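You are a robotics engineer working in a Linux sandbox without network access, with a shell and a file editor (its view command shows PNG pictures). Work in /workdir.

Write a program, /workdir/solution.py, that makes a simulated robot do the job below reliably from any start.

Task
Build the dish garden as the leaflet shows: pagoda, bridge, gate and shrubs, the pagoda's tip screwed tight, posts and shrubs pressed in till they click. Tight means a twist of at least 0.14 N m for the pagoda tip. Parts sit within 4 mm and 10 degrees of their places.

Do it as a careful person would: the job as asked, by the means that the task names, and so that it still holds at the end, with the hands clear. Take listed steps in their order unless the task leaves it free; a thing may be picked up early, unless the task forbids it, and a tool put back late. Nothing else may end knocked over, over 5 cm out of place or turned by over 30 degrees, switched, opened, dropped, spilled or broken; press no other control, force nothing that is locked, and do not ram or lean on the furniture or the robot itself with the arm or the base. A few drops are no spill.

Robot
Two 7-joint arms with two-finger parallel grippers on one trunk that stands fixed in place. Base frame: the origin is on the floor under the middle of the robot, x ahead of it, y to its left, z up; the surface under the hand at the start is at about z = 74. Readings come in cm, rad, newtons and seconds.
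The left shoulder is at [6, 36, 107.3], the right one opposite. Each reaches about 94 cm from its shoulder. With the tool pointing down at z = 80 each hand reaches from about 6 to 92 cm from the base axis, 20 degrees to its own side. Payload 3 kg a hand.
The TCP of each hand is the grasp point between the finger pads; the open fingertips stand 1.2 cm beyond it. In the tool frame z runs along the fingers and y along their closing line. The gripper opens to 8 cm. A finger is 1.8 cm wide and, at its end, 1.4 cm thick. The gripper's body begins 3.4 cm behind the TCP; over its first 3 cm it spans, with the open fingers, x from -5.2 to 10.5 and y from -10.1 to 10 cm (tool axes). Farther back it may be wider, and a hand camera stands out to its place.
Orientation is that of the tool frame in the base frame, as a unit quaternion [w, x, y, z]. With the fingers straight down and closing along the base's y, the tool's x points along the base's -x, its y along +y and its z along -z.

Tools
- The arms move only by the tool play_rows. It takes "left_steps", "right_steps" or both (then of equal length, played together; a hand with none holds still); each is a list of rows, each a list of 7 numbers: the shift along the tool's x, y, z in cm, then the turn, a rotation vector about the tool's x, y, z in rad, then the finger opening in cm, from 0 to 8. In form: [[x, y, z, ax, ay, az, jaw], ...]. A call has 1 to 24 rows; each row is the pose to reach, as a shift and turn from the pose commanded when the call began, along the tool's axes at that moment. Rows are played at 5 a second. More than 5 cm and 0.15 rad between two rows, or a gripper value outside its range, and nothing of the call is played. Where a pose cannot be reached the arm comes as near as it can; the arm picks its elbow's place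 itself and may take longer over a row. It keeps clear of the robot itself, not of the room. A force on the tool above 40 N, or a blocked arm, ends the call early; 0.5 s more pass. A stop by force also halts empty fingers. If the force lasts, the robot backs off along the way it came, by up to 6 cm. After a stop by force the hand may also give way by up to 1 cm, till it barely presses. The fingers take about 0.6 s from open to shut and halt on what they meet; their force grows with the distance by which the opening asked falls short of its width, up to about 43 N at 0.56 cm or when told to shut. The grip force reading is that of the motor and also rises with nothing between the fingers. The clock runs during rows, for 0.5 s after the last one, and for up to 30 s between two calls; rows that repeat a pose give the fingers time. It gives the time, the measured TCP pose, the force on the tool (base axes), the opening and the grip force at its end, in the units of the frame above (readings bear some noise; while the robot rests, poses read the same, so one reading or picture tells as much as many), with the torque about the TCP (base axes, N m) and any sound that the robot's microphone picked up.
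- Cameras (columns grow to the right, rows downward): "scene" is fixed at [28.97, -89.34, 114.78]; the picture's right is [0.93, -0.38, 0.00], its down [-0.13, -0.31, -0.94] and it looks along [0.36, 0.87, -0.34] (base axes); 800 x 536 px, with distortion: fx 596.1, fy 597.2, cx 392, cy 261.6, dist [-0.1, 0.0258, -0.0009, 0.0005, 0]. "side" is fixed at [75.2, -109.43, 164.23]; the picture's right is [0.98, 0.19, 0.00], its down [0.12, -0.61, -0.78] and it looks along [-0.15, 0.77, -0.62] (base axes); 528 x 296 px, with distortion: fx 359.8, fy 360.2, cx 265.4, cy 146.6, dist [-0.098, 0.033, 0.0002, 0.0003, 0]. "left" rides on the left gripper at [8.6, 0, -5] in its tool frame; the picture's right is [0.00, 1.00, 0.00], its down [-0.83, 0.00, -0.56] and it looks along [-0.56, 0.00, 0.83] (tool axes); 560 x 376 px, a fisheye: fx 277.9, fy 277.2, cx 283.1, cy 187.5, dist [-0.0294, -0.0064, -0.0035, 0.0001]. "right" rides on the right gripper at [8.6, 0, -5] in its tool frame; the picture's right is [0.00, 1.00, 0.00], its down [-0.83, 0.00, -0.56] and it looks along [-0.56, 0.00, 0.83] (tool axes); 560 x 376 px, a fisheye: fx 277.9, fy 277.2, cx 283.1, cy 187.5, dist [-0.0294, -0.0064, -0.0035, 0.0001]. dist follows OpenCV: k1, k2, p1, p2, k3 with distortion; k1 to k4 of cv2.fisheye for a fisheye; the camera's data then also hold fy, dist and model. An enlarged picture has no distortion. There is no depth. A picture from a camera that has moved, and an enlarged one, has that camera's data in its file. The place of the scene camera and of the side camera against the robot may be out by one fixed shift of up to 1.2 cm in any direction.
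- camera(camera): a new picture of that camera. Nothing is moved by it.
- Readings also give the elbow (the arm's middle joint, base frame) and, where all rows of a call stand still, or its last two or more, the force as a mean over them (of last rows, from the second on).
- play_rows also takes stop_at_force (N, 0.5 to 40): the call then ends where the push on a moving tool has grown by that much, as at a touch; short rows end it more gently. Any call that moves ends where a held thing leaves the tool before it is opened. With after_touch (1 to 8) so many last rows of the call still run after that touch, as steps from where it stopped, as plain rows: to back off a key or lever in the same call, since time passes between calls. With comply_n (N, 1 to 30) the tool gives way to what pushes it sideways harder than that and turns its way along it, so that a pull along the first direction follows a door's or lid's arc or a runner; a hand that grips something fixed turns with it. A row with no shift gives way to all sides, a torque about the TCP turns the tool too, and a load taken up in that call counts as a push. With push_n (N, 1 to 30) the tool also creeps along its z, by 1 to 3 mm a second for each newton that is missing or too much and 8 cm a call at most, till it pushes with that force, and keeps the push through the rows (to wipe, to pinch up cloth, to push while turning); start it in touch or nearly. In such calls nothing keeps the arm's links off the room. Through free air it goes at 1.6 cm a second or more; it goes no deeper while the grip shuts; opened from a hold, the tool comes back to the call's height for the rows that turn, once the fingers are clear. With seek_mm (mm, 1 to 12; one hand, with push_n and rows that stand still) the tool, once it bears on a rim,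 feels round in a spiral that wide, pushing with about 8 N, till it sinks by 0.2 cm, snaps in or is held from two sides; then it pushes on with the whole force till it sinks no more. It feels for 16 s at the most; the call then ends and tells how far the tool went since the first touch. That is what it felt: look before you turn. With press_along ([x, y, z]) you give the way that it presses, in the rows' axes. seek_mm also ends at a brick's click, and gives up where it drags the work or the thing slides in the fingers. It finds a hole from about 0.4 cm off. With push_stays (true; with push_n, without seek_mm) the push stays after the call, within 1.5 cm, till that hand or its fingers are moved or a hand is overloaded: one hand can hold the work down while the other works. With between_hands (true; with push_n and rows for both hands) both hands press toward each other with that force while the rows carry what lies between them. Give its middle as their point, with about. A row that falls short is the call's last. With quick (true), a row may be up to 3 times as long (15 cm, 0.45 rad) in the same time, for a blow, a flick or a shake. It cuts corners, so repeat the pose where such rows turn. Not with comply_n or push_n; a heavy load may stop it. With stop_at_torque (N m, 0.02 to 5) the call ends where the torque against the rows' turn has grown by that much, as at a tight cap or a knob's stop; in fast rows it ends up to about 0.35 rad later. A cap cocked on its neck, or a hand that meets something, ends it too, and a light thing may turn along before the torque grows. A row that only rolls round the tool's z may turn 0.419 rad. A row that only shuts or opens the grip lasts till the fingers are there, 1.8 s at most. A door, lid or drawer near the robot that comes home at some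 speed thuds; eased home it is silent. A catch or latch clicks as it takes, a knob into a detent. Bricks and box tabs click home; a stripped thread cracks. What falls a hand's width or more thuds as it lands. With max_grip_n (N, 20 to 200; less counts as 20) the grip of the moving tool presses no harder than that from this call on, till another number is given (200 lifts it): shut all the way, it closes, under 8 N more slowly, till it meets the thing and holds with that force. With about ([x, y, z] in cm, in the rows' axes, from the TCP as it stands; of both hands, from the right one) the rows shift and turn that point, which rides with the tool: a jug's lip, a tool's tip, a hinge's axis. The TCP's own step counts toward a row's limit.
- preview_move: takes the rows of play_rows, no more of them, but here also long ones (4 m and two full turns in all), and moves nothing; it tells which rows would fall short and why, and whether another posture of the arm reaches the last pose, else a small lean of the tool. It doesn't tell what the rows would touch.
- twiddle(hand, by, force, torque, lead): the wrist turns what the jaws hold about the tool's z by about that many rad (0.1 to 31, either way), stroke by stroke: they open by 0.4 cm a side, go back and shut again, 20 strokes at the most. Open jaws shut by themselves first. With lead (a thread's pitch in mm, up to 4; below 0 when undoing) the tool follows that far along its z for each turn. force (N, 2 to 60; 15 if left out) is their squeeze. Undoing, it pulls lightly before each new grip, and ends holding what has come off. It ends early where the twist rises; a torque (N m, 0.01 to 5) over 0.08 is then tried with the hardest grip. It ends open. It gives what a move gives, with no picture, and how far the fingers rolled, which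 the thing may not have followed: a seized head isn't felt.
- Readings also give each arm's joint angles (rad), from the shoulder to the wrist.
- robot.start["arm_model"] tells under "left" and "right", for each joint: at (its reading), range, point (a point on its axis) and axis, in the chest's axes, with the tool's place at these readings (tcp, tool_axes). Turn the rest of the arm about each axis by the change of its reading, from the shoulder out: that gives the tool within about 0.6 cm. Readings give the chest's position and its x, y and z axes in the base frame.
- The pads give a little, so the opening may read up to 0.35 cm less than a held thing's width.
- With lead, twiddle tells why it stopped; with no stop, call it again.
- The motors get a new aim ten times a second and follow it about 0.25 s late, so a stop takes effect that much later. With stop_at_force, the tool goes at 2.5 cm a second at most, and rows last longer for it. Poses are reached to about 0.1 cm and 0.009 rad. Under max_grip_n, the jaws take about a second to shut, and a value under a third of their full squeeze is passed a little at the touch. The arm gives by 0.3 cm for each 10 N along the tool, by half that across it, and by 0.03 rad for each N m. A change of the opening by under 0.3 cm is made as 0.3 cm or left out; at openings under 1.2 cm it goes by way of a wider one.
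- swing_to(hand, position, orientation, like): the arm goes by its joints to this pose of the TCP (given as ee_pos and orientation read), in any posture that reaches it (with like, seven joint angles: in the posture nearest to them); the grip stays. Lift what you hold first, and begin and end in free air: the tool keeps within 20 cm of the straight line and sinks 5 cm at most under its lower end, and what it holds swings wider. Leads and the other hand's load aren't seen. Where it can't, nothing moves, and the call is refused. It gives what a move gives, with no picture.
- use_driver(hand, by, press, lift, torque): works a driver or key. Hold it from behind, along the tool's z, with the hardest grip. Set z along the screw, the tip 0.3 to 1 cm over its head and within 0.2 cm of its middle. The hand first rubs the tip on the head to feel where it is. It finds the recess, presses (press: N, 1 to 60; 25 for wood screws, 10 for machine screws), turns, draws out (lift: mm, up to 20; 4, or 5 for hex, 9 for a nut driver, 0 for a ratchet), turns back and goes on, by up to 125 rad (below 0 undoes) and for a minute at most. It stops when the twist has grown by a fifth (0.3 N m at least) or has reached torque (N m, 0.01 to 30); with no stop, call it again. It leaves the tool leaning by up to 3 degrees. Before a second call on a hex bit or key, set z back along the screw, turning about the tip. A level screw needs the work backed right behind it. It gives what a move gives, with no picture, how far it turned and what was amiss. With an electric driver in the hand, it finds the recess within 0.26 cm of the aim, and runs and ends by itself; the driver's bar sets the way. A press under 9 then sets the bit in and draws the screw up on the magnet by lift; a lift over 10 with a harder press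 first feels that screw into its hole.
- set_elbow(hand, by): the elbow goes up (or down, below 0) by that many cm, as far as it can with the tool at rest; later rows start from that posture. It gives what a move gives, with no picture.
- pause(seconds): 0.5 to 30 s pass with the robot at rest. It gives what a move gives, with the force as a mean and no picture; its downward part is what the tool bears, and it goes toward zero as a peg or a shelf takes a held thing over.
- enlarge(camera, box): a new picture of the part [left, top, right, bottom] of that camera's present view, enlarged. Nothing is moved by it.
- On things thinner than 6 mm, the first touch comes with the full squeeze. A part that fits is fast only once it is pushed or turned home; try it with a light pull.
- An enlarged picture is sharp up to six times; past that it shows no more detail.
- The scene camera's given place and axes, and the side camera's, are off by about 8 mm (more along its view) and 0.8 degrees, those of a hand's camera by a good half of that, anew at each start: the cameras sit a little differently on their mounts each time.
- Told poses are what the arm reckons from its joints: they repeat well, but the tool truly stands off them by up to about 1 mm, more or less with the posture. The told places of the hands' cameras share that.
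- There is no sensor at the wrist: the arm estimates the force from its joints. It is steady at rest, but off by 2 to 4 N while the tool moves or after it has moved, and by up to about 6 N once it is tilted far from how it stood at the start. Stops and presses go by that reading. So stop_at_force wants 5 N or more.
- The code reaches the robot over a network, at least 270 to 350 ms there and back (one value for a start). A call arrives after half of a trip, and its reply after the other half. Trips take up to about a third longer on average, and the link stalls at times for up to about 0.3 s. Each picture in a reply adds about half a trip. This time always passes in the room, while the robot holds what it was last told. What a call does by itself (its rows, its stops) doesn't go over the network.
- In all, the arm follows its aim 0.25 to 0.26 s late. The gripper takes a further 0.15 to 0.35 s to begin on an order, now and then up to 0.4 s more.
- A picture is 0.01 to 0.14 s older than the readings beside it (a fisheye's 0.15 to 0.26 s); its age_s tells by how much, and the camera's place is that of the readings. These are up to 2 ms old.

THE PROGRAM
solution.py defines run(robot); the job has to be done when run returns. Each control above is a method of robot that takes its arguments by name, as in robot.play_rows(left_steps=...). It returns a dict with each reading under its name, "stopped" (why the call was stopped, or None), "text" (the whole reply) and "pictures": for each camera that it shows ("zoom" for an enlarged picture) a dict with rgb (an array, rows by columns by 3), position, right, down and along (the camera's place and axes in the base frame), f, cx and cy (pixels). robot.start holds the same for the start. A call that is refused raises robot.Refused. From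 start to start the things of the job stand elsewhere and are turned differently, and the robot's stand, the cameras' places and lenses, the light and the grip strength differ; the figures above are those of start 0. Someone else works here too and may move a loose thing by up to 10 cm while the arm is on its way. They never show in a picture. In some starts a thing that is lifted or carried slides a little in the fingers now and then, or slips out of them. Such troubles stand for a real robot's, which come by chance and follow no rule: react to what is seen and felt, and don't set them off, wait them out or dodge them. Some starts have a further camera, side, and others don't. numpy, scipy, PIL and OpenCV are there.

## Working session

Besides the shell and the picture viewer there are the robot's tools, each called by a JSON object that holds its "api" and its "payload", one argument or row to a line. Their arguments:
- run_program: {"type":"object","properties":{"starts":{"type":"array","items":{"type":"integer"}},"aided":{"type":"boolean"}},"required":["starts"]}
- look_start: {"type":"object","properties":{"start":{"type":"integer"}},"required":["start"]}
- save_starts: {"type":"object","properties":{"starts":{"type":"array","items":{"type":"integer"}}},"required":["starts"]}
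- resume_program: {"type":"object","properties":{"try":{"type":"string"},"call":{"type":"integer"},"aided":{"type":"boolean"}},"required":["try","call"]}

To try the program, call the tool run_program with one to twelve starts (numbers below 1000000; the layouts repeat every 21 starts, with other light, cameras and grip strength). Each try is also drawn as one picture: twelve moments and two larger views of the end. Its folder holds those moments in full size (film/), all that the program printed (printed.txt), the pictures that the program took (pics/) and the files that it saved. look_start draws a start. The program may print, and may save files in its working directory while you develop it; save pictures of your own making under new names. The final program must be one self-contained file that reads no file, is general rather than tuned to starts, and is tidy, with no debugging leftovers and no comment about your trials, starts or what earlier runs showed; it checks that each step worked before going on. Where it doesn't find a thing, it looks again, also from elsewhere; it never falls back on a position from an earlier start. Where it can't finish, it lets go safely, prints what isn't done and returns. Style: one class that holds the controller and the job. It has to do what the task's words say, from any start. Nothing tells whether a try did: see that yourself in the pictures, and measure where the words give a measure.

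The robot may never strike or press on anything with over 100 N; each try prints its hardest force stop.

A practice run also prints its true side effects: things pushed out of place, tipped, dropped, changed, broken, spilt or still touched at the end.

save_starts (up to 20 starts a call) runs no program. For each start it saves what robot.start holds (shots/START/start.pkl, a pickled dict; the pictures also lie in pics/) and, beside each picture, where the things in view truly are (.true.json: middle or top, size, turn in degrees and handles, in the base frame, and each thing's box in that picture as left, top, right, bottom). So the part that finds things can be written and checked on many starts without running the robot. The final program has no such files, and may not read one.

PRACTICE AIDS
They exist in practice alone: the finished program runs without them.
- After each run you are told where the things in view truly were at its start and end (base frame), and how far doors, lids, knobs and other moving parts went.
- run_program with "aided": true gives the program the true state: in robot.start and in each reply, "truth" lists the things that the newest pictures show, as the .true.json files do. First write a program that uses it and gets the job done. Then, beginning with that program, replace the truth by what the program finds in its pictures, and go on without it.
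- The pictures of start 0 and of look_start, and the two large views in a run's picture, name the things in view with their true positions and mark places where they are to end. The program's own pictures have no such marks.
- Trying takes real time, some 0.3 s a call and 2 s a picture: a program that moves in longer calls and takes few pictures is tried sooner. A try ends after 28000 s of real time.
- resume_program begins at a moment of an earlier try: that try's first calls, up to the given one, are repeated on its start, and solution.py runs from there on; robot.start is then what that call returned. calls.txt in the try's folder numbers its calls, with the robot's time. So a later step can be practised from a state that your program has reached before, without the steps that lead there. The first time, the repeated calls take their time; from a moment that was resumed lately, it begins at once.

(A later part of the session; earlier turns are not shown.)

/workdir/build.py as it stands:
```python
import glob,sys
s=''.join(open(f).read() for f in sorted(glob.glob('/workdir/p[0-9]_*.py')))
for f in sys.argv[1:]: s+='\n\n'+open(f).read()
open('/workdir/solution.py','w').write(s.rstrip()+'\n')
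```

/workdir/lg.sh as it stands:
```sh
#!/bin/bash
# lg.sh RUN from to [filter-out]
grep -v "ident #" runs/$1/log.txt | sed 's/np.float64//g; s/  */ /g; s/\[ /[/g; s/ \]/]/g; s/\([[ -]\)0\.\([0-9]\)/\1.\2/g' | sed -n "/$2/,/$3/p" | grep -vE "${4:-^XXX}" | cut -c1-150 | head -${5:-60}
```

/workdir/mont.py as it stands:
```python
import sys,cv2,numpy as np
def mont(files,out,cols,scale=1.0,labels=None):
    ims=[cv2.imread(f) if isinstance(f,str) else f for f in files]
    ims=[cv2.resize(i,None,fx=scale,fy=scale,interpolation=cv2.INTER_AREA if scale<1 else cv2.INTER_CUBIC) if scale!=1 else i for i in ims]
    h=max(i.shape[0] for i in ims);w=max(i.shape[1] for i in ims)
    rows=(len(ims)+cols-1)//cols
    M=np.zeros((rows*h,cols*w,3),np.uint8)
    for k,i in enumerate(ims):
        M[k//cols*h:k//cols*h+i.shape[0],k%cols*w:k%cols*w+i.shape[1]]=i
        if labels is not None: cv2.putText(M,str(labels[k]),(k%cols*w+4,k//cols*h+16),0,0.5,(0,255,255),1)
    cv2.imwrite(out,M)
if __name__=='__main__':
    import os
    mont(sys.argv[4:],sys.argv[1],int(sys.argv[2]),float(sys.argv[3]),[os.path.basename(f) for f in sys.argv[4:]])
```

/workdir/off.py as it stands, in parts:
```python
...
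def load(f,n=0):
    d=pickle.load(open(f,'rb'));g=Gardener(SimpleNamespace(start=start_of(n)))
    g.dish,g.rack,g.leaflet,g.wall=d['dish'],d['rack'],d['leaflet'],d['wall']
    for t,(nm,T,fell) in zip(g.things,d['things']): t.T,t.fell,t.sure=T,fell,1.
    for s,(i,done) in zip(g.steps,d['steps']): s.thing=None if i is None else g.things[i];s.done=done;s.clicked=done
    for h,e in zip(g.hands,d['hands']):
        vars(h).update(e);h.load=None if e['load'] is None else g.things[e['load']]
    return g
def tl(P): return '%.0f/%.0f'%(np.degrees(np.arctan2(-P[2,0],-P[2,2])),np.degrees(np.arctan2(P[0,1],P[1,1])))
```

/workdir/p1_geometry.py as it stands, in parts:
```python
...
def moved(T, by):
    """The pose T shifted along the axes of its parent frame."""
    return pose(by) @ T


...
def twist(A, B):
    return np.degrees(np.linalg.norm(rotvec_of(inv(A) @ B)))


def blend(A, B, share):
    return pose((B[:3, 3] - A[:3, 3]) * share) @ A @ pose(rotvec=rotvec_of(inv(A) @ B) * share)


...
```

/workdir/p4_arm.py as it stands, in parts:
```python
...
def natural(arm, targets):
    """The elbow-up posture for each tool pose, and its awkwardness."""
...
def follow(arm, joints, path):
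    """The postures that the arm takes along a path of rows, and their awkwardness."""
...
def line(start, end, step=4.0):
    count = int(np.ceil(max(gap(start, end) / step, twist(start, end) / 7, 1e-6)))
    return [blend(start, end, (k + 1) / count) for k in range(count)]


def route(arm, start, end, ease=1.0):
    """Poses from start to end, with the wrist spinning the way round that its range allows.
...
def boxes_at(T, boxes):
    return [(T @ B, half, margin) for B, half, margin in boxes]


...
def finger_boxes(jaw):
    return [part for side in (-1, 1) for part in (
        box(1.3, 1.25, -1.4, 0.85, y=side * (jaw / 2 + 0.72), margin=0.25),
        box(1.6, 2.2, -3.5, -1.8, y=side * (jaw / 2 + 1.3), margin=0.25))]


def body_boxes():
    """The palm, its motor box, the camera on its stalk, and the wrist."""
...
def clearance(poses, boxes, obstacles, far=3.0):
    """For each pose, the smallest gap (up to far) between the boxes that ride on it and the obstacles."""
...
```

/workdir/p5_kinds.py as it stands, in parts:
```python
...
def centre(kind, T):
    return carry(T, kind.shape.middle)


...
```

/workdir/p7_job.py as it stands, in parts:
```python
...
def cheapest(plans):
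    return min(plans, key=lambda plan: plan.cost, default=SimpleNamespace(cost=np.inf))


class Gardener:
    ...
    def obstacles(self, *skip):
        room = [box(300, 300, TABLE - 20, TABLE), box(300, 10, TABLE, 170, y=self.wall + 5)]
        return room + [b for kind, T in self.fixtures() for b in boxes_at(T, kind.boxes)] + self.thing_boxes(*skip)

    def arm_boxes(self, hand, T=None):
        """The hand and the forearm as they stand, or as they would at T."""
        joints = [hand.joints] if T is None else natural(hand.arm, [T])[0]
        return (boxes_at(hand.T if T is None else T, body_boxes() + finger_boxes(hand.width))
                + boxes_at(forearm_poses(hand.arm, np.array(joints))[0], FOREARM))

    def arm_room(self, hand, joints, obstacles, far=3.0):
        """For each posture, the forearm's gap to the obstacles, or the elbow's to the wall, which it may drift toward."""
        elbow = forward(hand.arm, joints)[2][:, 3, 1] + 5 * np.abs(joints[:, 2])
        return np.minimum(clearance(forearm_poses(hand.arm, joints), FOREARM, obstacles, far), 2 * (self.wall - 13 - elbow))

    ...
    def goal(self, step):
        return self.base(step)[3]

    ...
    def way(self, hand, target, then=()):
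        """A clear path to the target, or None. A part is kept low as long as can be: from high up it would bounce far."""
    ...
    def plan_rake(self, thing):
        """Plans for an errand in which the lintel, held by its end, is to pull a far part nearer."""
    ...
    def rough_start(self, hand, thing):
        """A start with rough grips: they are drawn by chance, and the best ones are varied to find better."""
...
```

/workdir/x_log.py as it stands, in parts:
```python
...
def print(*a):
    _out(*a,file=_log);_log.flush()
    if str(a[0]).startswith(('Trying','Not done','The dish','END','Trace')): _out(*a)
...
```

```bash
cd /workdir && cat off.py && ls runs/060_start15 | grep '^s0' && cat why.py | head -40 && sed -n 60,181p p4_arm.py
```

```text
from dev import *
import time
def start_of(n): return pickle.load(open('/workdir/shots/%d/start.pkl'%n,'rb'))
def load(f,n=0):
    d=pickle.load(open(f,'rb'));g=Gardener(SimpleNamespace(start=start_of(n)))
    g.dish,g.rack,g.leaflet,g.wall=d['dish'],d['rack'],d['leaflet'],d['wall']
    for t,(nm,T,fell) in zip(g.things,d['things']): t.T,t.fell,t.sure=T,fell,1.
    for s,(i,done) in zip(g.steps,d['steps']): s.thing=None if i is None else g.things[i];s.done=done;s.clicked=done
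    for h,e in zip(g.hands,d['hands']):
        vars(h).update(e);h.load=None if e['load'] is None else g.things[e['load']]
    return g
def tl(P): return '%.0f/%.0f'%(np.degrees(np.arctan2(-P[2,0],-P[2,2])),np.degrees(np.arctan2(P[0,1],P[1,1])))
s0066_parts.pk
s0072_adv.pk
s0097_parts.pk
s0104_adv.pk
s0111_adv.pk
s0136_adv.pk
s0136_parts.pk
s0143_adv.pk
s0153_adv.pk
s0159_adv.pk
s0164_adv.pk
s0169_adv.pk
s0174_adv.pk
from off import *
def why(g,h,t,poses,widths,rise,top=8):
    obs=g.obstacles(t);rows=[]
    for P,w in zip(poses,widths):
        Ps=[P,moved(P,Z*rise/2),moved(P,Z*rise)];j,c=natural(h.arm,Ps);miss=solve(h.arm,np.array(Ps),j,0)[1].max()
        b=clearance(Ps,body_boxes(),obs,1.5).min();f=clearance(Ps,finger_boxes(w+.7),obs,.5).min();a=clearance(forearm_poses(h.arm,j),FOREARM,obs).min()
        score=min(b,1)+min(f*3,0)+min(a,0)-miss-(0 if np.isfinite(c).all() else .5)
        k=np.argmin([clearance(Ps,body_boxes(),[o],1.5).min() for o in obs]);kb=np.argmin([clearance(Ps,[o],obs,1.5).min() for o in body_boxes()])
        rows.append((score,'%s %s w%.1f body %.2f (part %d vs %s) fing %.2f arm %.2f post %.1f miss %.2f j %s'%(h.name[0],tl(P),w,b,kb,np.round(obs[k][0][:3,3]),f,a,c.max(),miss,np.round(j[0],1))))
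    for r in sorted(rows,key=lambda r:-r[0])[:top]: print('  ',r[1])
if __name__=='__main__':
  for r in sys.argv[1:]:
    g=load(sorted(glob.glob('runs/%s/s*_adv.pk'%r))[-1]);s=next(s for s in g.steps if not s.done)
    print(r,'dish',g.dish[:2,3],'leaflet',g.leaflet[:2,3],'%.0f'%yaw_of(g.leaflet),'wall',g.wall)
    for t in g.loose(s.name)[:1]:
        print(t.name,centre(t.kind,t.T),'axis',t.T[:3,2],'x',t.T[:3,0],[(h.name,len(G),'%.1f'%c.min()) for h,G,c in g.starts(t)]);fl=lowest(t.kind,t.T)
        G=firm_grips(t.kind,t.T,fl)+rough_grips(t.kind,t.T,fl);h=g.hands[int(t.T[1,3]<0)]
        why(g,h,t,[t.T@q.pose for q in G],[q.width for q in G],5,5)
        if s.name=='railing':
          for h in g.hands: G=firm_grips(t.kind,UPRIGHT,-9);why(g,h,t,[g.goal(s)@q.pose for q in G],[q.width for q in G],3,3)


def awkwardness(arm, joints, miss):
    """A cost for each posture; inf where it misses its pose or comes near a joint's end."""
    room = np.minimum(joints - arm.low, arm.high - joints)[:, [0, 1, 2, 4, 5, 6]].min(1)
    cost = (2 * np.maximum(0, 0.45 - joints[:, 5]) * (1 + 4 * np.abs(joints[:, 4])) + 0.5 * joints[:, 4] ** 2
            + 2 * np.maximum(0, 0.85 - joints[:, 3]) + 4 * np.maximum(0, 0.35 - room) + 0.5 * joints[:, 2] ** 4)
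    return np.where((miss < 0.1) & (room > 0.06) & (np.abs(joints[:, 4]) < 1.9), cost, np.inf)


def natural(arm, targets):
    """The elbow-up posture for each tool pose, and its awkwardness."""
    targets = np.array(targets)
    heading = np.radians([bearing(arm, T[:3, 3]) for T in targets])
    spin = np.radians([lean_and_spin(arm, T)[1] for T in targets])
    rest = np.tile([0, 0.5, 0, 1.8, 0, 0.9, 0], (len(targets), 1))
    rest[:, 0], rest[:, 6] = arm.sign * heading, arm.sign * (heading - spin)
    joints, miss = solve(arm, targets, np.clip(rest, arm.low, arm.high), 22, rest)
    return joints, awkwardness(arm, joints, miss)


def follow(arm, joints, path):
    """The postures that the arm takes along a path of rows, and their awkwardness."""
    postures, misses = [np.array([joints])], []
    for T in path:
        posture, miss = solve(arm, T[None], postures[-1], 3)
        postures.append(posture)
        misses.append(miss)
    postures = np.concatenate(postures[1:])
    return postures, awkwardness(arm, postures, np.concatenate(misses))


def line(start, end, step=4.0):
    count = int(np.ceil(max(gap(start, end) / step, twist(start, end) / 7, 1e-6)))
    return [blend(start, end, (k + 1) / count) for k in range(count)]


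def route(arm, start, end, ease=1.0):
    """Poses from start to end, with the wrist spinning the way round that its range allows.

    With ease under 1 the tool is upright midway, and leans only over that share of the way at each end.
    """
    (lean_a, spin_a), (lean_b, spin_b) = lean_and_spin(arm, start), lean_and_spin(arm, end)
    if twist(start, end) < 25:
        spin_b = spin_a + (spin_b - spin_a + 180) % 360 - 180
    leaning = np.linalg.norm(lean_b - lean_a) if ease == 1 else max(map(np.linalg.norm, (lean_a, lean_b))) / ease
    count = int(np.ceil(max(gap(start, end) / 4, (leaning + abs(np.radians(spin_b - spin_a))) / 0.13, 1e-6)))
    return [pose(start[:3, 3] + (end[:3, 3] - start[:3, 3]) * s,
                 lean_a * max(0, 1 - s / ease) + lean_b * max(0, 1 - (1 - s) / ease))
            @ turn(Z, spin_a + (spin_b - spin_a) * s) @ DOWN for s in np.arange(1, count + 1) / count]


def tool_at(point, spin=0.0, tilt=0.0):
    """A tool pose; with tilt above zero the fingers lean away from the camera, which comes down."""
    return flat(*point, spin) @ turn(Y, -tilt) @ DOWN


# -------------------------------------------------------------------------------- clearance
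# A box is a pose, three half sizes and a margin that is added all round.

def box(width, depth, low, high, x=0.0, y=0.0, margin=0.0):
    return shift(x, y, (low + high) / 2), np.array([width, depth, high - low]) / 2, margin


def boxes_at(T, boxes):
    return [(T @ B, half, margin) for B, half, margin in boxes]


def box_top(B, half, margin):
    return B[2, 3] + np.abs(B[2, :3]) @ half + margin


def box_solid(B, half, margin=0.0):
    return place_solid(B, np.c_[np.r_[np.eye(3), -np.eye(3)], np.tile(half + margin, 2)])


def finger_boxes(jaw):
    return [part for side in (-1, 1) for part in (
        box(1.3, 1.25, -1.4, 0.85, y=side * (jaw / 2 + 0.72), margin=0.25),
        box(1.6, 2.2, -3.5, -1.8, y=side * (jaw / 2 + 1.3), margin=0.25))]


def body_boxes():
    """The palm, its motor box, the camera on its stalk, and the wrist."""
    camera = shift(9.1, 0, -8.0) @ turn(Y, 45)
    return [box(3.6, 19.3, -6.0, -3.9, margin=0.5), box(5.2, 19.1, -11.5, -6.2, margin=0.7),
            box(2.2, 6.0, -9.2, -5.3, x=-4.1, margin=0.3), *boxes_at(camera, [box(3.1, 3.1, -1.55, 1.55, margin=0.2)]),
            box(5.0, 1.0, -11.0, -9.6, x=5.0, margin=0.4), box(5.0, 3.0, -15.0, -12.0, x=5.0, margin=1.5),
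            box(0.0, 0.0, -25.0, -14.0, margin=5.0)]


FOREARM = [box(0.0, 7.0, 0.0, 0.0, y=3.5, margin=5.4), box(0.0, 4.0, -21.0, 0.0, y=6.0, margin=5.0),
           box(0.0, 0.0, -34.0, -21.0, margin=5.8)]


def forearm_poses(arm, joints):
    _, axes, points = forward(arm, joints)
    along, across = arm.sign * axes[:, 4], arm.sign * axes[:, 5]
    T = np.tile(np.eye(4), (len(joints), 1, 1))
    T[:, :3] = np.stack([np.cross(across, along), across, along, points[:, 4]], 2)
    return T


def clearance(poses, boxes, obstacles, far=3.0):
    """For each pose, the smallest gap (up to far) between the boxes that ride on it and the obstacles."""
    own, half, margin = (np.array(v) for v in zip(*boxes))
    other, other_half, other_margin = (np.array(v) for v in zip(*obstacles))
    own = np.asarray(poses)[:, None] @ own
    centres = np.einsum("mij,nkmi->nkmj", other[:, :3, :3], own[:, :, None, :3, 3] - other[:, :3, 3])
    distance = np.linalg.norm(np.maximum(np.abs(centres) - other_half, 0), axis=3)
    n, k, m = np.nonzero(distance < (np.linalg.norm(half, axis=1) + margin + far)[:, None] + other_margin)
    turned = own[n, k, :3, :3].transpose(0, 2, 1) @ other[m, :3, :3]
    crossed = np.cross(turned[:, :, None], np.eye(3)).reshape(-1, 9, 3)
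    nearest = centres[n, k, m] - np.clip(centres[n, k, m], -other_half[m], other_half[m])
    axes = unit(np.concatenate([np.tile(np.eye(3), (len(n), 1, 1)), turned, crossed, nearest[:, None]], 1))
    gaps = (np.abs(axes @ centres[n, k, m, :, None]) - np.abs(axes) @ other_half[m, :, None]
            - np.abs(axes @ turned.transpose(0, 2, 1)) @ half[k, :, None]).max((1, 2), initial=-far)
    out = np.full(len(own), float(far))
    np.minimum.at(out, n, gaps - margin[k] - other_margin[m])
    return out
```

```bash
cd /workdir && for s in 20 21 2; do echo "=== $s"; ./lg.sh 060_start$s "find_parts" "XXXX" "confirm|held" 60; done
```

```text
=== 20
 find_parts #60 []
 NEAR #63 right arm 3.0 body -.4 [87.7 -36.03 76.2] go approach shove
 NEAR #64 right arm 3.0 body -.2 [88.2 -36.03 76.2] shove attempt build
 TRUTH #65 pagoda plinth [76.3 -26. 75.7] 114.0 0
 TRUTH #65 small storey [97.5 -36.1 74.8] -39.0 0
SHOVED small storey
 find_parts #79 []
== #79 RAKE small storey plan 21.41 [97. -36.36 77.9] [.57 .3 .77] [-7.06 -3.76 0.] 63.3s
== #79 t161 lintel plan 5.29 left w2.0 0/132 hand over 37/90 [52.03 2.72 92.59] 18.1s
 TRUTH #86 gate lintel [41.4 7.1 78.6] -41.0 0
 plan 4.35 left w1.9 -0/132 hand over 37/90 [52. 2.69 92.64] 4.4s
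 TRUTH #88 gate lintel [52.5 .5 93.4] .0 49
 plan .61 right w2.0 37/-90 seat 35/-28 .0s
 withdraw left 1
 TRUTH #101 gate lintel [82.1 -25.8 87.8] -46.0 75
 TRUTH #102 gate lintel [97.2 -36.2 82.3] -62.0 40
 TRUTH #103 gate lintel [97.2 -36.2 78.3] -62.0 40
 TRUTH #104 small storey [91.1 -39.1 74.8] -62.0 0
 TRUTH #104 gate lintel [90.2 -39.9 78.4] -62.0 39
 TRUTH #105 gate lintel [90.3 -40. 82.4] -62.0 39
 TRUTH #106 gate lintel [52.6 .7 93.2] .0 48
 TRUTH #116 gate lintel [52.6 13.9 80.3] -110.0 4
 TRUTH #118 gate lintel [53.1 15.2 76.] -120.0 0
 TRUTH #120 gate lintel [53.1 15.2 74.7] -120.0 0
 find_parts #134 []
== #134 t372 small storey plan 2.14 right w2.3 28/-28 seat 28/-91 .2s
 TRUTH #141 small storey [91.1 -39. 78.8] -62.0 0
END fetched small storey
 TRUTH #143 small storey [70.6 -41.7 78.9] 59.0 13
 TRUTH #144 small storey [65.1 -42. 78.8] 90.0 2
 TRUTH #145 small storey [65.1 -42.1 75.6] 90.0 2
 TRUTH #147 small storey [65.3 -42. 74.8] 90.0 0
 #150 l [78.77 11.11 104.46] F [1.3 .1 1.2] w .0 | | 
 withdraw right 2
 TURN AHEAD left [78.76 11.13 104.43] [-.05 .81 .45 1.07 .21 1.27 -1.54]
 #154 l [52.03 19.98 106.02] F [1.7 -1.2 -.1] w .99 | | 
 UNWIND left [52.03 19.98 106.02] [-.45 -.43 .82 2.82 -.05 -.21 -2.69]
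 #156 l [49.97 27.97 108.02] F [-.7 -1. -.4] w .99 | | 
Trying again: the left hand did not get to its place.
END t 458.9 calls 156 real 704
=== 21
 find_parts #67 []
 NEAR #70 right arm 3.0 body -.5 [83.51 -35.05 76.2] go approach shove
 NEAR #71 right arm 3.0 body -.5 [83.51 -35.05 76.2] go approach shove
 NEAR #72 right arm 3.0 body -.5 [84.51 -35.04 76.2] shove attempt build
 TRUTH #73 large roof [98.3 -34.8 75.] -179.0 0
 TRUTH #73 large storey [84.9 -33.5 74.9] -83.0 0
SHOVED large roof
 find_parts #101 []
== #101 RAKE large roof plan 27.43 [98.98 -34.45 78.08] [.6 .22 .77] [-7.52 -2.74 0.] 37.3s
== #101 t180 lintel plan 6.98 left w2.0 -0/106 hand over 45/90 [52.01 1.7 93.2] 16.0s
 TRUTH #107 gate lintel [49.6 -.1 78.7] 164.0 0
 plan 6.53 left w2.0 -0/106 hand over 45/90 [52.04 1.71 93.14] 1.4s
 TRUTH #109 gate lintel [51.8 1.3 92.9] -180.0 63
 plan 2.71 right w2.0 45/-90 seat 50/-20 .7s
 TRUTH #120 gate lintel [59.7 -26.1 96.6] 93.0 89
 TRUTH #121 gate lintel [99.2 -34.2 82.5] 110.0 40
 TRUTH #122 gate lintel [99.3 -34.5 78.6] 110.0 40
 TRUTH #123 large roof [93.1 -36.8 75.1] -160.0 0
 TRUTH #123 gate lintel [92.1 -37. 78.9] 110.0 35
 TRUTH #124 gate lintel [92. -37. 82.9] 110.0 35
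 withdraw left 1
 TRUTH #126 gate lintel [56.1 -12.5 88.] 180.0 61
 TRUTH #127 gate lintel [52.6 .8 93.8] -180.0 61
 withdraw right 1
 TRUTH #138 gate lintel [50. -.1 80.] 95.0 2
 TRUTH #140 gate lintel [49.9 0. 76.1] 89.0 1
 TRUTH #142 gate lintel [49.9 0. 74.7] 89.0 0
 find_parts #169 []
== #169 t400 large roof plan 4.56 right w5.8 37/-20 rest 32/180 [41. -45. 75.85] .8s
 TRUTH #175 large roof [93.1 -36.8 78.9] -160.0 1
END fetched large roof
 TRUTH #177 large roof [64.7 -41.7 79.3] -72.0 37
 TRUTH #178 large roof [41.1 -45.1 79.1] .0 5
 TRUTH #179 large roof [41.1 -45.1 75.9] .0 5
 TRUTH #181 large roof [41. -45.1 75.1] .0 0
 reident large roof .45 [39.31 -44.98 75.05] tilt 0
 withdraw right 2
 TURN AHEAD left [67.94 38.05 106.01] [-.01 .22 -.03 1.81 .01 1.11 -.04]
 #189 l [52.03 19.96 106.07] F [.2 -.2 .2] w 1.0 | | 
 UNWIND left [52.03 19.96 106.07] [-.22 -.33 .75 2.79 .58 -.24 -3.29]
 #191 l [49.95 28. 107.97] F [-.5 -.4 -.8] w 1.0 | | 
Trying again: the left hand did not get to its place.
END t 496.0 calls 191 real 711
=== 2
 find_parts #67 [('green shrub', np.float32(0.46))]
 NEAR #70 right arm 3.0 body -.6 [82.43 -31.39 76.2] go approach shove
 NEAR #71 right arm 3.0 body -2.4 [94.91 -30.64 76.2] shove attempt build
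 TRUTH #72 pagoda plinth [77.2 -21.6 75.7] -167.0 0
 TRUTH #72 small roof [93.9 -30.5 74.8] -100.0 0
 NEAR #72 right arm 3.0 body -.3 [90.35 -30.93 76.65] go shove attempt
SHOVED small roof
 find_parts #102 [('green shrub', np.float32(0.46))]
== #102 t180 small roof plan 11.77 right w6.5 40/-36 rest 32/-165 [65.3 -44.99 76.] ROUGH 11.6s
 reident small roof .12 [89.36 -32.13 75.8] tilt 90
 LOSE #108 small roof [94.06 -30.34 74.85]
Trying again: the small roof was not caught.
 find_parts #138 [('green shrub', np.float32(0.46))]
== #138 t242 small roof plan 12.45 right w7.0 40/-37 rest 32/-167 [65.11 -44.98 76.1] ROUGH 39.7s
 reident small roof .07 [89.53 -32.08 75.8] tilt 90
 LOSE #144 small roof [94.05 -30.34 74.85]
Trying again: the small roof was not caught.
 find_parts #178 [('green shrub', np.float32(0.46))]
== #178 RAKE small roof plan 4.91 [93.71 -30.53 77.04] [.34 .33 .88] [-5.75 -5.56 0.] 36.5s
== #178 t357 lintel plan 5.84 left w2.0 0/98 hand over 31/90 [52.09 2.9 92.95] 5.6s
 TRUTH #184 gate lintel [51.5 15.2 78.7] -8.0 0
 plan 5.08 left w1.9 -0/98 hand over 37/90 [52.08 2.73 92.58] 1.1s
 TRUTH #186 gate lintel [52.7 .6 93.3] .0 49
 plan 1.41 right w2.0 37/-89 seat 47/-44 .0s
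 TRUTH #197 gate lintel [65.5 -25.9 94.2] -76.0 62
 TRUTH #198 gate lintel [93.9 -30.4 81.6] -46.0 28
 TRUTH #199 gate lintel [93.8 -30.5 77.5] -46.0 28
 TRUTH #200 small roof [89.1 -34.7 74.8] -111.0 0
 TRUTH #200 gate lintel [88.1 -35.9 77.7] -46.0 24
 TRUTH #201 gate lintel [88.1 -35.9 81.7] -46.0 24
 withdraw left 1
 TRUTH #203 gate lintel [52.7 .7 93.5] .0 47
 TRUTH #213 gate lintel [46.9 11.5 79.6] -115.0 2
 TRUTH #215 gate lintel [46.9 12.2 75.8] -120.0 0
 TRUTH #217 gate lintel [46.9 12.2 74.7] -118.0 0
 find_parts #246 [('green shrub', np.float32(0.46))]
== #246 t565 small roof plan .80 right w3.6 -15/-159 seat -15/180 .1s
 TRUTH #254 small roof [89. -34.7 78.9] -111.0 0
END fetched small roof
 TRUTH #256 small roof [59.7 -35.8 81.9] 108.0 5
 TRUTH #257 small roof [56. -36.1 78.7] 90.0 0
 TRUTH #258 small roof [56. -35.9 75.6] 90.0 0
 TRUTH #260 small roof [55.9 -35.9 74.8] 90.0 0
 #263 l [77.9 10.6 104.64] F [-1.8 -.3 0.] w .0 | | 
 withdraw right 1
 TURN AHEAD left [77.89 10.57 104.65] [-.04 .77 .43 1.12 .24 1.26 -1.54]
 #266 l [51.98 20.08 106.04] F [.9 -1.5 -.3] w .99 | | 
 UNWIND left [51.98 20.08 106.04] [-.43 -.43 .8 2.82 -.09 -.21 -2.67]
 #268 l [50.03 27.97 108.04] F [-.7 -2.3 .1] w .99 | | 
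Trying again: the left hand did not get to its place.
END t 644.2 calls 268 real 936
```

```bash
cd /workdir && python3 build.py >/dev/null; cat dev.py; ls shots | tr '\n' ' '; cat > t71.py <<'E'
from off import *
g=load('runs/060_start15/s0136_adv.pk',15)
# the later dump of the parts
g=load('runs/060_start15/s0136_parts.pk',15)
th=next(t for t in g.things if t.name=='small roof');th.fumbles=1
print(centre(th.kind,th.T))
plan=cheapest(g.plan_rake(th));e=plan.errand;print(plan.cost,e.way,g.goal(e)[:3,3])
g2=load('runs/060_start15/s0159_adv.pk',15);g2.errand=e
h=g2.hands[1];p=g2.plan(h.load,e);print(p.cost,p.then,tl(p.T),p.T[:3,3])
P=p.T;above=moved(P,Z*4)
print('natural',natural(h.arm,[above,P]))
other=g2.arm_boxes(g2.other(h));obstacles=g2.obstacles(h.load)+[(B,half,m+1.5) for B,half,m in other]
boxes=body_boxes()+finger_boxes(h.width)+boxes_at(h.grasp,h.load.kind.boxes)
print('ends',clearance([h.T,above],boxes,obstacles))
for z in (84,90,96,108):
  A,B=(moved(T,Z*max(0,z-T[2,3])) for T in (h.T,above))
  for ease in (1,.5,.25):
    path=[T for leg in (line(h.T,A,3),route(h.arm,A,B,ease),line(B,above,3)) for T in leg]
    po,c=follow(h.arm,h.joints,path+line(above,P))
    print(z,ease,'clear %.2f'%clearance(path,boxes,obstacles).min(),np.round(c,1)[-9:],'%.1f'%g2.arm_room(h,po,obstacles).min(),np.round(po[-1],2))
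E
python3 t71.py
```

```text
import pickle,glob,sys,os
for _f in sorted(glob.glob('/workdir/p[0-9]_*.py')): exec(compile(open(_f).read(),_f,'exec'))
from mont import mont
np.set_printoptions(suppress=True,linewidth=160,precision=3)
def lv(f,corr=np.eye(4)):
    z=pickle.load(open(f,'rb')); v=make_view(z,corr); v.z=z
    if 'pose' in z:
        v.tool=np.eye(4); v.tool[:3,3]=z['pose'][0]; v.tool[:3,:3]=z['pose'][1]
    return v
def overlay(view,items,s=1.0,gain=1.0):
    im=np.clip(view.rgb[:,:,::-1]*float(gain),0,255).astype(np.uint8)
    im=cv2.resize(im,None,fx=s,fy=s,interpolation=cv2.INTER_CUBIC)
    for m,T in items:
        e=find_edges(view,m,T,0.04)
        for i,p in enumerate(e.uv):
            q=(p+0.5)*s-0.5
            cv2.circle(im,(int(q[0]*16),int(q[1]*16)),14,(0,255,0) if e.found[i]>0.5 else (255,0,255),-1,cv2.LINE_AA,4)
    return im
def ortho(view,T,xr,yr,s):
    xs=np.arange(xr[0],xr[1],1/s);ys=np.arange(yr[1],yr[0],-1/s);A,B=np.meshgrid(xs,ys)
    uv=project(view,carry(T,np.c_[A.ravel(),B.ravel(),0*A.ravel()])).reshape(*A.shape,2).astype(np.float32)
    return cv2.remap(np.ascontiguousarray(view.rgb[:,:,::-1]),uv,None,cv2.INTER_CUBIC)
def grid(im,xr,yr,s,st=1,gain=1):
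    im=np.clip(im*float(gain),0,255).astype(np.uint8)
    for x in np.arange(np.ceil(xr[0]/st)*st,xr[1],st):
        u=int(round((x-xr[0])*s)); cv2.putText(im,'%g'%x,(u-6,im.shape[0]-4),0,0.4,(0,255,255),1)
        for y in np.arange(np.ceil(yr[0]/st)*st,yr[1],st):
            v=int(round((yr[1]-y)*s)); cv2.drawMarker(im,(u,v),(255,255,0),0,5,1)
            cv2.putText(im,'%g'%y,(0,v+4),0,0.4,(0,255,255),1)
    return im
def shapefit(groups,build,par,free,step=0.15,reach=0.2,spread=(2,2,.3,1,1,20),vs=(0.04,0.05),eye=None,quiet=False):
    """groups: list of [views,T]; joint fit of shape params, poses, per view offsets, optional hand-eye (view.hand index)"""
    par=dict(par); nf=len(free); views=[v for g in groups for v in g[0]]; ne=0 if eye is None else 6*len(eye)
    n=nf+6*len(groups)+6*len(views)+ne
    rad=np.repeat([1,np.pi/180],3)
    prior=np.r_[np.full(nf,1/0.3**2),np.tile(1/(np.array(spread)*rad+1e-6)**2,len(groups)),np.tile(1/(np.repeat(vs,3)*rad)**2,len(views)),np.tile(1/(np.repeat([.4,.4],3)*rad)**2,ne//6)]
    tot=np.zeros(n)
    def pts(par,ref):
        out=[]
        for (e,_),(e0,_) in zip(build(**par),build(**ref)):
            for (a,b,*_),(a0,b0,*_) in zip(e,e0):
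                c=max(1,int(np.linalg.norm(b0-a0)/step)); out+=[a+(b-a)*(i+.5)/c for i in range(c)]
        return np.array(out)
    for w in narrowing(reach)+[0.04]*2:
        m=model(build(**par),step); D=[(pts({**par,k:par[k]+1e-3},par)-m.points)/1e-3 for k in free]
        H=np.diag(prior);b=-prior*tot;tot[:nf]=0;b[:nf]=0;vi=0;fo=ex=0;mm=[]
        for gi,g in enumerate(groups):
            for v in g[0]:
                T=g[1];s=find_edges(v,m,T,w);J=np.zeros((len(s.index),n))
                if len(s.index):
                    for k in range(nf): J[:,k]=(s.slope*(D[k][s.index]@T[:3,:3].T)).sum(1)
                    o=nf+6*gi;J[:,o:o+6]=np.c_[s.slope,np.cross(s.points-T[:3,3],s.slope)]
                    Jc=-np.c_[s.slope@v.T[:3,:3],np.cross(s.points-v.T[:3,3],s.slope)@v.T[:3,:3]]
                    o=nf+6*len(groups)+6*vi;J[:,o:o+6]=Jc
                    if ne: o=n-ne+6*v.hand;J[:,o:o+6]=Jc
                    H+=J.T@(J*s.weight[:,None]);b+=J.T@(s.weight*s.miss);fo+=s.found.sum();ex+=len(s.index);mm+=list(abs(s.miss))
                vi+=1
        d=np.linalg.solve(H,b);tot+=d
        for k in range(nf): par[free[k]]+=d[k]
        for gi,g in enumerate(groups):
            e=d[nf+6*gi:nf+6*gi+6];g[1]=pose(g[1][:3,3]+e[:3],e[3:])@pose(-g[1][:3,3])@g[1]
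        for vi,v in enumerate(views):
            e=d[nf+6*len(groups)+6*vi:][:6]+(d[n-ne+6*v.hand:][:6] if ne else 0);v.T=v.T@pose(e[:3],e[3:])
    if not quiet:
        print({k:round(float(par[k]),3) for k in free},'share %.2f med %.2f'%(fo/ex,np.median(mm)))
        for g in groups: print('  pose',g[1][:3,3],np.degrees(rotvec_of(g[1])))
        print('  view rms',np.sqrt((tot[nf+6*len(groups):n-ne].reshape(-1,6)**2).mean(0))/rad)
        if ne: print('  eye',tot[n-ne:].reshape(-1,6)/rad)
    return par,m,(tot[n-ne:].reshape(-1,6) if ne else None)
def lk(f):
    k=pickle.load(open(f,'rb'));V=[]
    for d in k['views']:
        v=SimpleNamespace(**d);v.rgb=cv2.imdecode(d['png'],1);v.smooth=cv2.GaussianBlur(v.rgb.astype(np.float32),(0,0),0.9);V.append(v)
    k['views']=V;k['K']=DISH if k['kind']=='dish' else KINDS.get(k['kind']);return SimpleNamespace(**k)
def kf(run,n): return sorted(glob.glob('/workdir/runs/%s*/k%04d_*.pk'%(run,n)))[0]
0 1 10 11 12 13 14 15 16 17 18 19 2 20 21 210 22 23 24 25 26 27 28 29 3 30 31 32 33 34 35 36 37 38 39 4 5 6 7 8 9 [ 93.086 -36.009  74.85 ]
12.997626786866835 [-7.518 -2.736  0.   ] [ 92.71  -36.113  77.937]
0.08493482798263521 seat 22/-20 [ 89.991 -37.122  81.202]
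natural (array([[-0.08 ,  1.074,  0.082,  1.067,  0.128,  0.647, -0.494],
       [-0.08 ,  1.157,  0.087,  1.021,  0.125,  0.61 , -0.501]]), array([0.008, 0.008]))
ends [3.    1.467]
84 1 clear 0.22 [0. 0. 0. 0. 0. 0. 0. 0. 0.] 3.0 [-0.05  1.16  0.04  1.02  0.2   0.61 -0.53]
84 0.5 clear 0.37 [0. 0. 0. 0. 0. 0. 0. 0. 0.] 3.0 [-0.07  1.16  0.06  1.02  0.16  0.61 -0.51]
84 0.25 clear 0.77 [0. 0. 0. 0. 0. 0. 0. 0. 0.] 3.0 [-0.07  1.16  0.07  1.02  0.14  0.61 -0.51]
90 1 clear 0.88 [0. 0. 0. 0. 0. 0. 0. 0. 0.] 3.0 [-0.04  1.16  0.03  1.02  0.21  0.62 -0.54]
90 0.5 clear 0.94 [0. 0. 0. 0. 0. 0. 0. 0. 0.] 3.0 [-0.06  1.16  0.05  1.02  0.17  0.61 -0.52]
90 0.25 clear 1.15 [0. 0. 0. 0. 0. 0. 0. 0. 0.] 3.0 [-0.07  1.16  0.06  1.02  0.16  0.61 -0.51]
96 1 clear 1.47 [0. 0. 0. 0. 0. 0. 0. 0. 0.] 3.0 [-0.04  1.16  0.01  1.02  0.23  0.62 -0.54]
96 0.5 clear 1.47 [0. 0. 0. 0. 0. 0. 0. 0. 0.] 3.0 [-0.05  1.16  0.04  1.02  0.19  0.61 -0.53]
96 0.25 clear 1.15 [0. 0. 0. 0. 0. 0. 0. 0. 0.] 3.0 [-0.06  1.16  0.05  1.02  0.17  0.61 -0.52]
108 1 clear 1.26 [0. 0. 0. 0. 0. 0. 0. 0. 0.] 3.0 [-0.02  1.16 -0.    1.02  0.25  0.62 -0.55]
108 0.5 clear 1.26 [0. 0. 0. 0. 0. 0. 0. 0. 0.] 3.0 [-0.04  1.16  0.02  1.02  0.21  0.62 -0.54]
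108 0.25 clear 1.26 [0. 0. 0. 0. 0. 0. 0. 0. 0.] 3.0 [-0.05  1.16  0.04  1.02  0.2   0.61 -0.53]
```

```bash
cd /workdir && cat >> t71.py <<'E'
print('way',g2.way(h,above,line(above,P)) is not None, g2.wall, [round(float(clearance([above],boxes,[o])[0]),2) for o in obstacles if clearance([above],boxes,[o])[0]<3])
ends=clearance([h.T,above],boxes,obstacles)
for z in (96,108):
  A,B=(moved(T,Z*max(0,z-T[2,3])) for T in (h.T,above))
  path=[T for leg in (line(h.T,A,3),route(h.arm,A,B,1),line(B,above,3)) for T in leg]
  dense=[blend(a,b,s) for a,b in zip([h.T]+path,path) for s in (1/3,2/3,1)]
  aside=np.array([[np.linalg.norm((T-E)[:2,3])+twist(T,E)/10 for E in (h.T,above)] for T in dense])
  c=clearance(dense,boxes,obstacles);need=(ends-.15+.3*aside).min(1).clip(max=1.5)
  print(z,[(np.round(T[:3,3],1),round(a,2),round(b,2)) for T,a,b in zip(dense,c,need) if a<b])
  po,c=follow(h.arm,h.joints,path+line(above,P));print(np.round(c,1))
E
python3 t71.py | tail -8; sed -n 75,90p p5_kinds.py
```

```text
108 1 clear 1.26 [0. 0. 0. 0. 0. 0. 0. 0. 0.] 3.0 [-0.02  1.16 -0.    1.02  0.25  0.62 -0.55]
108 0.5 clear 1.26 [0. 0. 0. 0. 0. 0. 0. 0. 0.] 3.0 [-0.04  1.16  0.02  1.02  0.21  0.62 -0.54]
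108 0.25 clear 1.26 [0. 0. 0. 0. 0. 0. 0. 0. 0.] 3.0 [-0.05  1.16  0.04  1.02  0.2   0.61 -0.53]
way False 54.5 [2.31, 1.47]
96 [(array([ 87.6, -36.6,  96.7]), np.float64(0.84), np.float64(1.5)), (array([ 88.8, -36.8,  96.4]), np.float64(1.11), np.float64(1.5))]
[0. 0. 0. 0. 0. 0. 0. 0. 0. 0. 0. 0. 0. 0. 0. 0. 0.]
108 [(array([ 90. , -37.1, 101.4]), np.float64(1.28), np.float64(1.32)), (array([ 90. , -37.1, 100.4]), np.float64(1.26), np.float64(1.32)), (array([ 90. , -37.1,  99.5]), np.float64(1.26), np.float64(1.32)), (array([ 90. , -37.1,  98.5]), np.float64(1.3), np.float64(1.32))]
[0. 0. 0. 0. 0. 0. 0. 0. 0. 0. 0. 0. 0. 0. 0. 0. 0. 0. 0. 0. 0.]
DISH = make_kind(dish_shapes(), "stone",
                 [box(30, 20, 0, LAWN), box(0.74, 0.74, LAWN, 15.34, *ROD), box(0.5, 0.5, 15, ROD_TOP, *ROD),
                  *(box(0.6, 20, 0, 3.56, x) for x in (-14.6, 14.6)), *(box(30, 0.6, 0, 3.56, y=y) for y in (-9.6, 9.6)),
                  *(box(1.9, 6.15, LAWN, LAWN + 0.65, BRIDGE[0] + x, BRIDGE[1]) for x in (-4.65, 4.65))], 1, step=0.2)
DISH.paint = [("lawn", oblong(28.6, 18.6, LAWN)), ("pond", oblong(4.0, 11.0, LAWN + 0.01, -1.0, -3.7))]
LAWN_BORDER = model([drawn(oblong(28.5, 18.5, LAWN + 0.15))], 0.4)
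RACK = make_kind(rack_shapes(), "wood", [box(21.05, 20.4, 0, 1.95), *(box(4.6, 1.3, 0, 3.0, x, -0.65) for x in (5.5, -5.5))],
                 1, step=0.4)
RACK.paint += [(colour, carry(T, points)) for name, T in RACK_PLACES for colour, points in KINDS[name].paint
               if colour == "red"]
LEAFLET = make_kind(leaflet_shapes(), "stone", boxes_at(LEAFLET_FACE, [box(42.2, 30.2, -0.3, 0, y=15.1, margin=0.2)])
                    + [box(42.2, 10, 0, 12, y=13), box(300, 10, 0, 80, y=26)], 1, step=0.8)
TILTS = (0, 15, -15, 28, -28, 37, -42, -48, -53)


def leaflet_steps():
```

```bash
cd /workdir && for s in 3 5; do echo "=== $s"; ./lg.sh 060_start$s "find_parts" "XXXX" "confirm|held" 48; done
```

```text
=== 3
 find_parts #58 []
 NEAR #62 right arm 3.0 body -2.2 [92.76 -28.44 76.2] shove attempt build
 TRUTH #63 pagoda plinth [94.7 -27.4 75.7] -92.0 0
SHOVED plinth
 find_parts #75 []
== #75 t159 plinth plan 13.50 right w7.0 44/-40 rest 32/-132 [68.63 -42.67 78.14] ROUGH 17.7s
 #76 r [68.02 -38.02 105.85] F [-1.2 .8 -1.] w .0 | | 
 withdraw left 1
 TURN AHEAD right [68.04 -37.98 105.9] [.12 .23 -.17 1.8 .04 1.11 -.07]
 UNWIND right [51.99 -19.98 106.] [.6 -.34 -.18 2.67 1.07 .17 -1.3]
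 #80 r [50.01 -28. 108.02] F [-.5 1.3 1.] w 8.01 | | 
Trying again: the right hand did not get to its place.
== #80 t185 plinth plan 15.56 right w6.5 -49/127 rest -45/-25 [59.69 -44.98 77.09] ROUGH 59.7s
 withdraw left 1
 TURN AHEAD right [50.01 -28.01 108.01] [.15 -.31 .02 2.38 .01 1.07 .17]
 #84 r [52.02 -20.06 106.04] F [-3.2 0. 1.2] w 8.01 | | 
 UNWIND right [52.02 -20.06 106.04] [1.25 -.48 -1.19 2.74 -.86 -.18 -3.35]
 #86 r [50.02 -28. 108.] F [-.5 1.4 .7] w 8.01 | | 
Trying again: the right hand did not get to its place.
== #86 t242 plinth plan 16.96 right w6.5 -57/129 rest -45/-23 [59.81 -44.87 77.47] ROUGH 46.9s
 withdraw left 1
 TURN AHEAD right [50.02 -28.02 108.] [.2 -.31 -.02 2.38 -.01 1.07 .18]
 #90 r [52.08 -20.04 106.02] F [-1.2 2.1 .8] w 8.01 | | 
 UNWIND right [52.08 -20.04 106.02] [1.25 -.2 -1.31 2.64 -1.28 -.55 -2.81]
 #92 r [50.01 -28.02 108.06] F [-1.2 1.7 -.2] w 8.01 | | 
Trying again: the right hand did not get to its place.
== #92 t301 plinth plan 15.01 right w7.0 -68/133 rest -45/-19 [59.41 -44.91 79.02] ROUGH 29.9s
 TRUTH #98 pagoda plinth [94.2 -26.9 75.7] -93.0 0
 TRUTH #99 pagoda plinth [94.3 -27. 79.7] -92.0 0
END fetched plinth
 TRUTH #101 pagoda plinth [72.5 -39.5 80.9] 20.0 52
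 TRUTH #102 pagoda plinth [59.9 -44.6 80.8] 60.0 23
 TRUTH #103 pagoda plinth [59.9 -44.6 77.6] 60.0 23
 TRUTH #105 pagoda plinth [60.1 -44.9 75.7] 61.0 0
 reident plinth .92 [60.02 -44.92 75.7] tilt 0
 withdraw right 1
 TURN AHEAD left [41.99 50.48 110.] [-.17 -.52 -.19 2.5 -.1 1.16 -.29]
 UNWIND left [52.03 20.02 105.99] [-.01 -.33 .22 2.61 -1.61 .11 -1.35]
 #112 l [50.04 27.97 107.99] F [.1 -2. 1.5] w 1.01 | | 
Trying again: the left hand did not get to its place.
END t 405.8 calls 112 real 614
=== 5
 find_parts #63 []
 NEAR #67 right arm 3.0 body -3.2 [94.74 -40.41 76.2] shove attempt build
 TRUTH #68 large storey [93. -40. 74.9] -1.0 0
 LAG #69 right [87.14 -40.02 79.23] .06 1.2 [-.01 1.12 -.12 1.44 -.26 -.3 -2.81]
SHOVED large storey
 find_parts #80 []
== #80 t149 large storey plan 10.16 right w5.0 -45/138 rest -45/-13 [59.33 -38.95 75.78] ROUGH 21.9s
 #81 r [67.87 -38.07 105.87] F [1.2 -.8 -1.3] w .0 | | 
 TRUTH #87 large storey [92.9 -39.8 74.9] -1.0 0
 TRUTH #88 large storey [92.9 -39.8 78.9] -1.0 0
END fetched large storey
 TRUTH #90 large storey [68.7 -39.4 81.9] 109.0 27
 TRUTH #91 large storey [59.1 -39.1 78.9] 150.0 0
 TRUTH #92 large storey [59. -39. 75.6] 150.0 0
 TRUTH #94 large storey [59. -39. 74.9] 150.0 0
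 NEAR #99 left arm 3.0 body -2.5 [81.65 18.91 76.2] go approach shove
 TRUTH #100 bridge railing [74.3 17. 78.] -90.0 5
 NEAR #100 left arm 3.0 body -2.5 [81.65 18.91 76.2] go approach shove
 TRUTH #101 bridge railing [73.9 16.8 78.] -90.0 10
 TRUTH #101 gate post [67.3 26.5 79.3] 90.0 0
 TRUTH #101 gate post [67.3 20.5 79.3] 89.0 1
 NEAR #101 left arm 3.0 body -2.5 [81.65 18.91 76.2] go approach shove
 TRUTH #102 bridge railing [73.8 27.9 78.] -91.0 5
 TRUTH #102 bridge railing [73.2 16.5 78.] -91.0 10
 TRUTH #102 gate post [66.7 26.5 79.3] 88.0 0
 TRUTH #102 gate post [66.5 20.5 79.3] 88.0 0
 NEAR #102 left arm 3.0 body -2.5 [81.65 18.91 76.2] go approach shove
 TRUTH #103 bridge railing [73. 16.4 78.] -92.0 10
 #103 l [81.76 19. 79.36] F [-3.3 1. -2.3] w 1.0 | the force on the tool passed its limit at 40 N ( | 
 NEAR #103 left arm 3.0 body -2.3 [82.14 18.8 76.2] shove attempt build
 NEAR #104 left arm 3.0 body -1.0 [81.37 19.03 79.5] go shove attempt
 TRUTH #105 bridge railing [73.6 27.8 78.] -92.0 10
 TRUTH #105 gate post [66.3 26.5 79.2] 88.0 0
 TRUTH #105 gate post [66.1 20.5 79.2] 87.0 0
SHOVED green shrub
 find_parts #114 []
== #114 t252 green shrub plan 3.35 left w1.2 -0/36 rest 0/-30 [36.56 -9.83 75.89] 1.8s
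 reident green shrub .96 [86.15 18.42 75.89] tilt 90
Trying again: the green shrub needs another grip.
== #116 t260 green shrub plan 6.21 left w4.5 -28/-174 rest -28/90 [38.62 -7.93 75.89] 1.7s
Trying again: the green shrub needs another grip.
== #119 t271 green shrub plan 8.56 left w4.0 -24/-174 rest -32/89 [38.66 -7.85 76.47] ROUGH 17.9s
END fetched green shrub
END t 316.9 calls 133 real 460
```

```bash
cd /workdir && ls runs/060_start3 | grep '^s0' | tr '\n' ' '; cat > t72.py <<'E'
from off import *
def explain(g,h,above,then):
  other=g.arm_boxes(g.other(h));obstacles=g.obstacles(h.load)+[(B,half,m+1.5) for B,half,m in other]
  boxes=body_boxes()+finger_boxes(h.jaw)
  ends=clearance([h.T,above],boxes,obstacles);limit=natural(h.arm,[then[-1]])[1][0]+.7
  print('ends',ends,'limit %.2f'%limit,natural(h.arm,[then[-1]])[0])
  for z in (0,94,108):
   for ease in (1,.25):
    A,B=(moved(T,Z*max(0,z-T[2,3])) for T in (h.T,above))
    path=[T for leg in (line(h.T,A,3),route(h.arm,A,B,ease),line(B,above,3)) for T in leg]
    dense=[blend(a,b,s) for a,b in zip([h.T]+path,path) for s in (1/3,2/3,1)]
    aside=np.array([[np.linalg.norm((T-E)[:2,3])+twist(T,E)/10 for E in (h.T,above)] for T in dense])
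    c=clearance(dense,boxes,obstacles);need=(ends-.15+.3*aside).min(1).clip(max=1.5)
    po,k=follow(h.arm,h.joints,path+then)
    print(' ',z,ease,'short %.2f min %.2f'%((need-c).max(),c.min()),'inf',int(np.isinf(k).sum()),'of',len(k),'last %.2f'%k[-1],'room %.1f'%g.arm_room(h,po,obstacles).min(),np.round(po[-1],1))
g=load('runs/060_start3/s0080_adv.pk',3);h=g.hands[1];th=g.things[0];h.jaw=8
for _ in range(1):
  _,grips,cost=g.rough_start(h,th)
  for k in np.argsort(cost)[[0,3,10,25]]:
    P=th.T@grips[k].approach;above=moved(P,Z*5)
    ok=g.way(h,above,line(above,P)) is not None
    print('cost %.1f'%cost[k],tl(P),P[:3,3],ok)
    if not ok: explain(g,h,above,line(above,P))
E
timeout 550 python3 t72.py
```

```text
s0058_parts.pk s0065_adv.pk s0075_parts.pk s0080_adv.pk s0086_adv.pk s0092_adv.pk cost 10.7 -51/133 [ 94.222 -27.261  76.513] False
ends [3.    0.883] limit 2.52 [[-0.043  1.597  0.398  0.505  0.57   0.438  1.573]]
  0 1 short 0.96 min 0.38 inf 1 of 28 last inf room 3.0 [0.  1.6 0.1 0.5 0.9 0.5 1.5]
  0 0.25 short 0.95 min 0.46 inf 0 of 49 last 1.78 room 3.0 [-0.   1.6  0.4  0.5  0.6  0.4  1.6]
  94 1 short 0.57 min 0.16 inf 1 of 32 last inf room 3.0 [0.  1.6 0.1 0.5 0.9 0.5 1.5]
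  94 0.25 short 0.57 min 0.16 inf 0 of 53 last 1.77 room 3.0 [-0.   1.6  0.4  0.5  0.6  0.4  1.5]
  108 1 short 0.57 min 0.16 inf 1 of 36 last inf room 3.0 [0.  1.6 0.2 0.5 0.9 0.5 1.5]
  108 0.25 short 0.57 min 0.16 inf 0 of 57 last 1.76 room 3.0 [-0.   1.6  0.3  0.5  0.7  0.4  1.5]
cost 10.8 -54/133 [ 94.168 -27.472  76.495] False
ends [3.    1.057] limit 2.63 [[-0.076  1.574  0.463  0.569  0.643  0.401  1.448]]
  0 1 short 0.87 min 0.53 inf 0 of 29 last 1.89 room 3.0 [0.  1.6 0.2 0.5 1.  0.5 1.4]
  0 0.25 short 0.89 min 0.61 inf 0 of 51 last 1.92 room 3.0 [-0.1  1.6  0.5  0.6  0.6  0.4  1.4]
  94 1 short 0.57 min 0.34 inf 0 of 33 last 1.90 room 3.0 [0.  1.6 0.2 0.5 1.  0.5 1.4]
  94 0.25 short 0.57 min 0.34 inf 0 of 55 last 1.90 room 3.0 [-0.1  1.6  0.4  0.6  0.7  0.4  1.4]
  108 1 short 0.57 min 0.34 inf 0 of 37 last 1.88 room 3.0 [0.  1.6 0.2 0.5 1.  0.5 1.4]
  108 0.25 short 0.57 min 0.34 inf 0 of 59 last 1.89 room 3.0 [-0.1  1.6  0.4  0.6  0.7  0.4  1.4]
cost 10.9 -51/133 [ 93.99  -27.353  76.522] False
ends [3.    0.879] limit 2.45 [[-0.08   1.541  0.444  0.623  0.579  0.382  1.517]]
  0 1 short 0.83 min 0.45 inf 0 of 29 last 1.60 room 3.0 [0.  1.5 0.2 0.6 0.9 0.5 1.4]
  0 0.25 short 0.85 min 0.49 inf 0 of 50 last 1.74 room 3.0 [-0.1  1.5  0.4  0.6  0.6  0.4  1.5]
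  94 1 short 0.48 min 0.25 inf 0 of 33 last 1.61 room 3.0 [0.  1.5 0.2 0.6 0.9 0.5 1.4]
  94 0.25 short 0.48 min 0.25 inf 0 of 54 last 1.73 room 3.0 [-0.1  1.5  0.4  0.6  0.7  0.4  1.5]
  108 1 short 0.48 min 0.25 inf 0 of 37 last 1.59 room 3.0 [0.  1.5 0.2 0.6 0.9 0.4 1.4]
  108 0.25 short 0.48 min 0.25 inf 0 of 58 last 1.72 room 3.0 [-0.   1.5  0.4  0.6  0.7  0.4  1.5]
cost 11.3 -52/133 [ 94.293 -27.626  76.626] False
ends [3.    1.103] limit 2.73 [[-0.071  1.568  0.451  0.578  0.601  0.372  1.478]]
  0 1 short 0.69 min 0.77 inf 0 of 29 last 1.93 room 3.0 [0.  1.6 0.2 0.5 0.9 0.4 1.4]
  0 0.25 short 0.70 min 0.80 inf 0 of 50 last 2.03 room 3.0 [-0.1  1.6  0.5  0.6  0.6  0.4  1.5]
  94 1 short 0.44 min 0.51 inf 0 of 33 last 1.92 room 3.0 [0.  1.6 0.2 0.5 1.  0.4 1.4]
  94 0.25 short 0.44 min 0.51 inf 0 of 54 last 2.02 room 3.0 [-0.1  1.6  0.4  0.6  0.7  0.4  1.5]
  108 1 short 0.44 min 0.51 inf 0 of 37 last 1.93 room 3.0 [0.  1.6 0.2 0.5 0.9 0.4 1.4]
  108 0.25 short 0.44 min 0.51 inf 0 of 58 last 2.02 room 3.0 [-0.   1.6  0.4  0.6  0.7  0.4  1.5]
```

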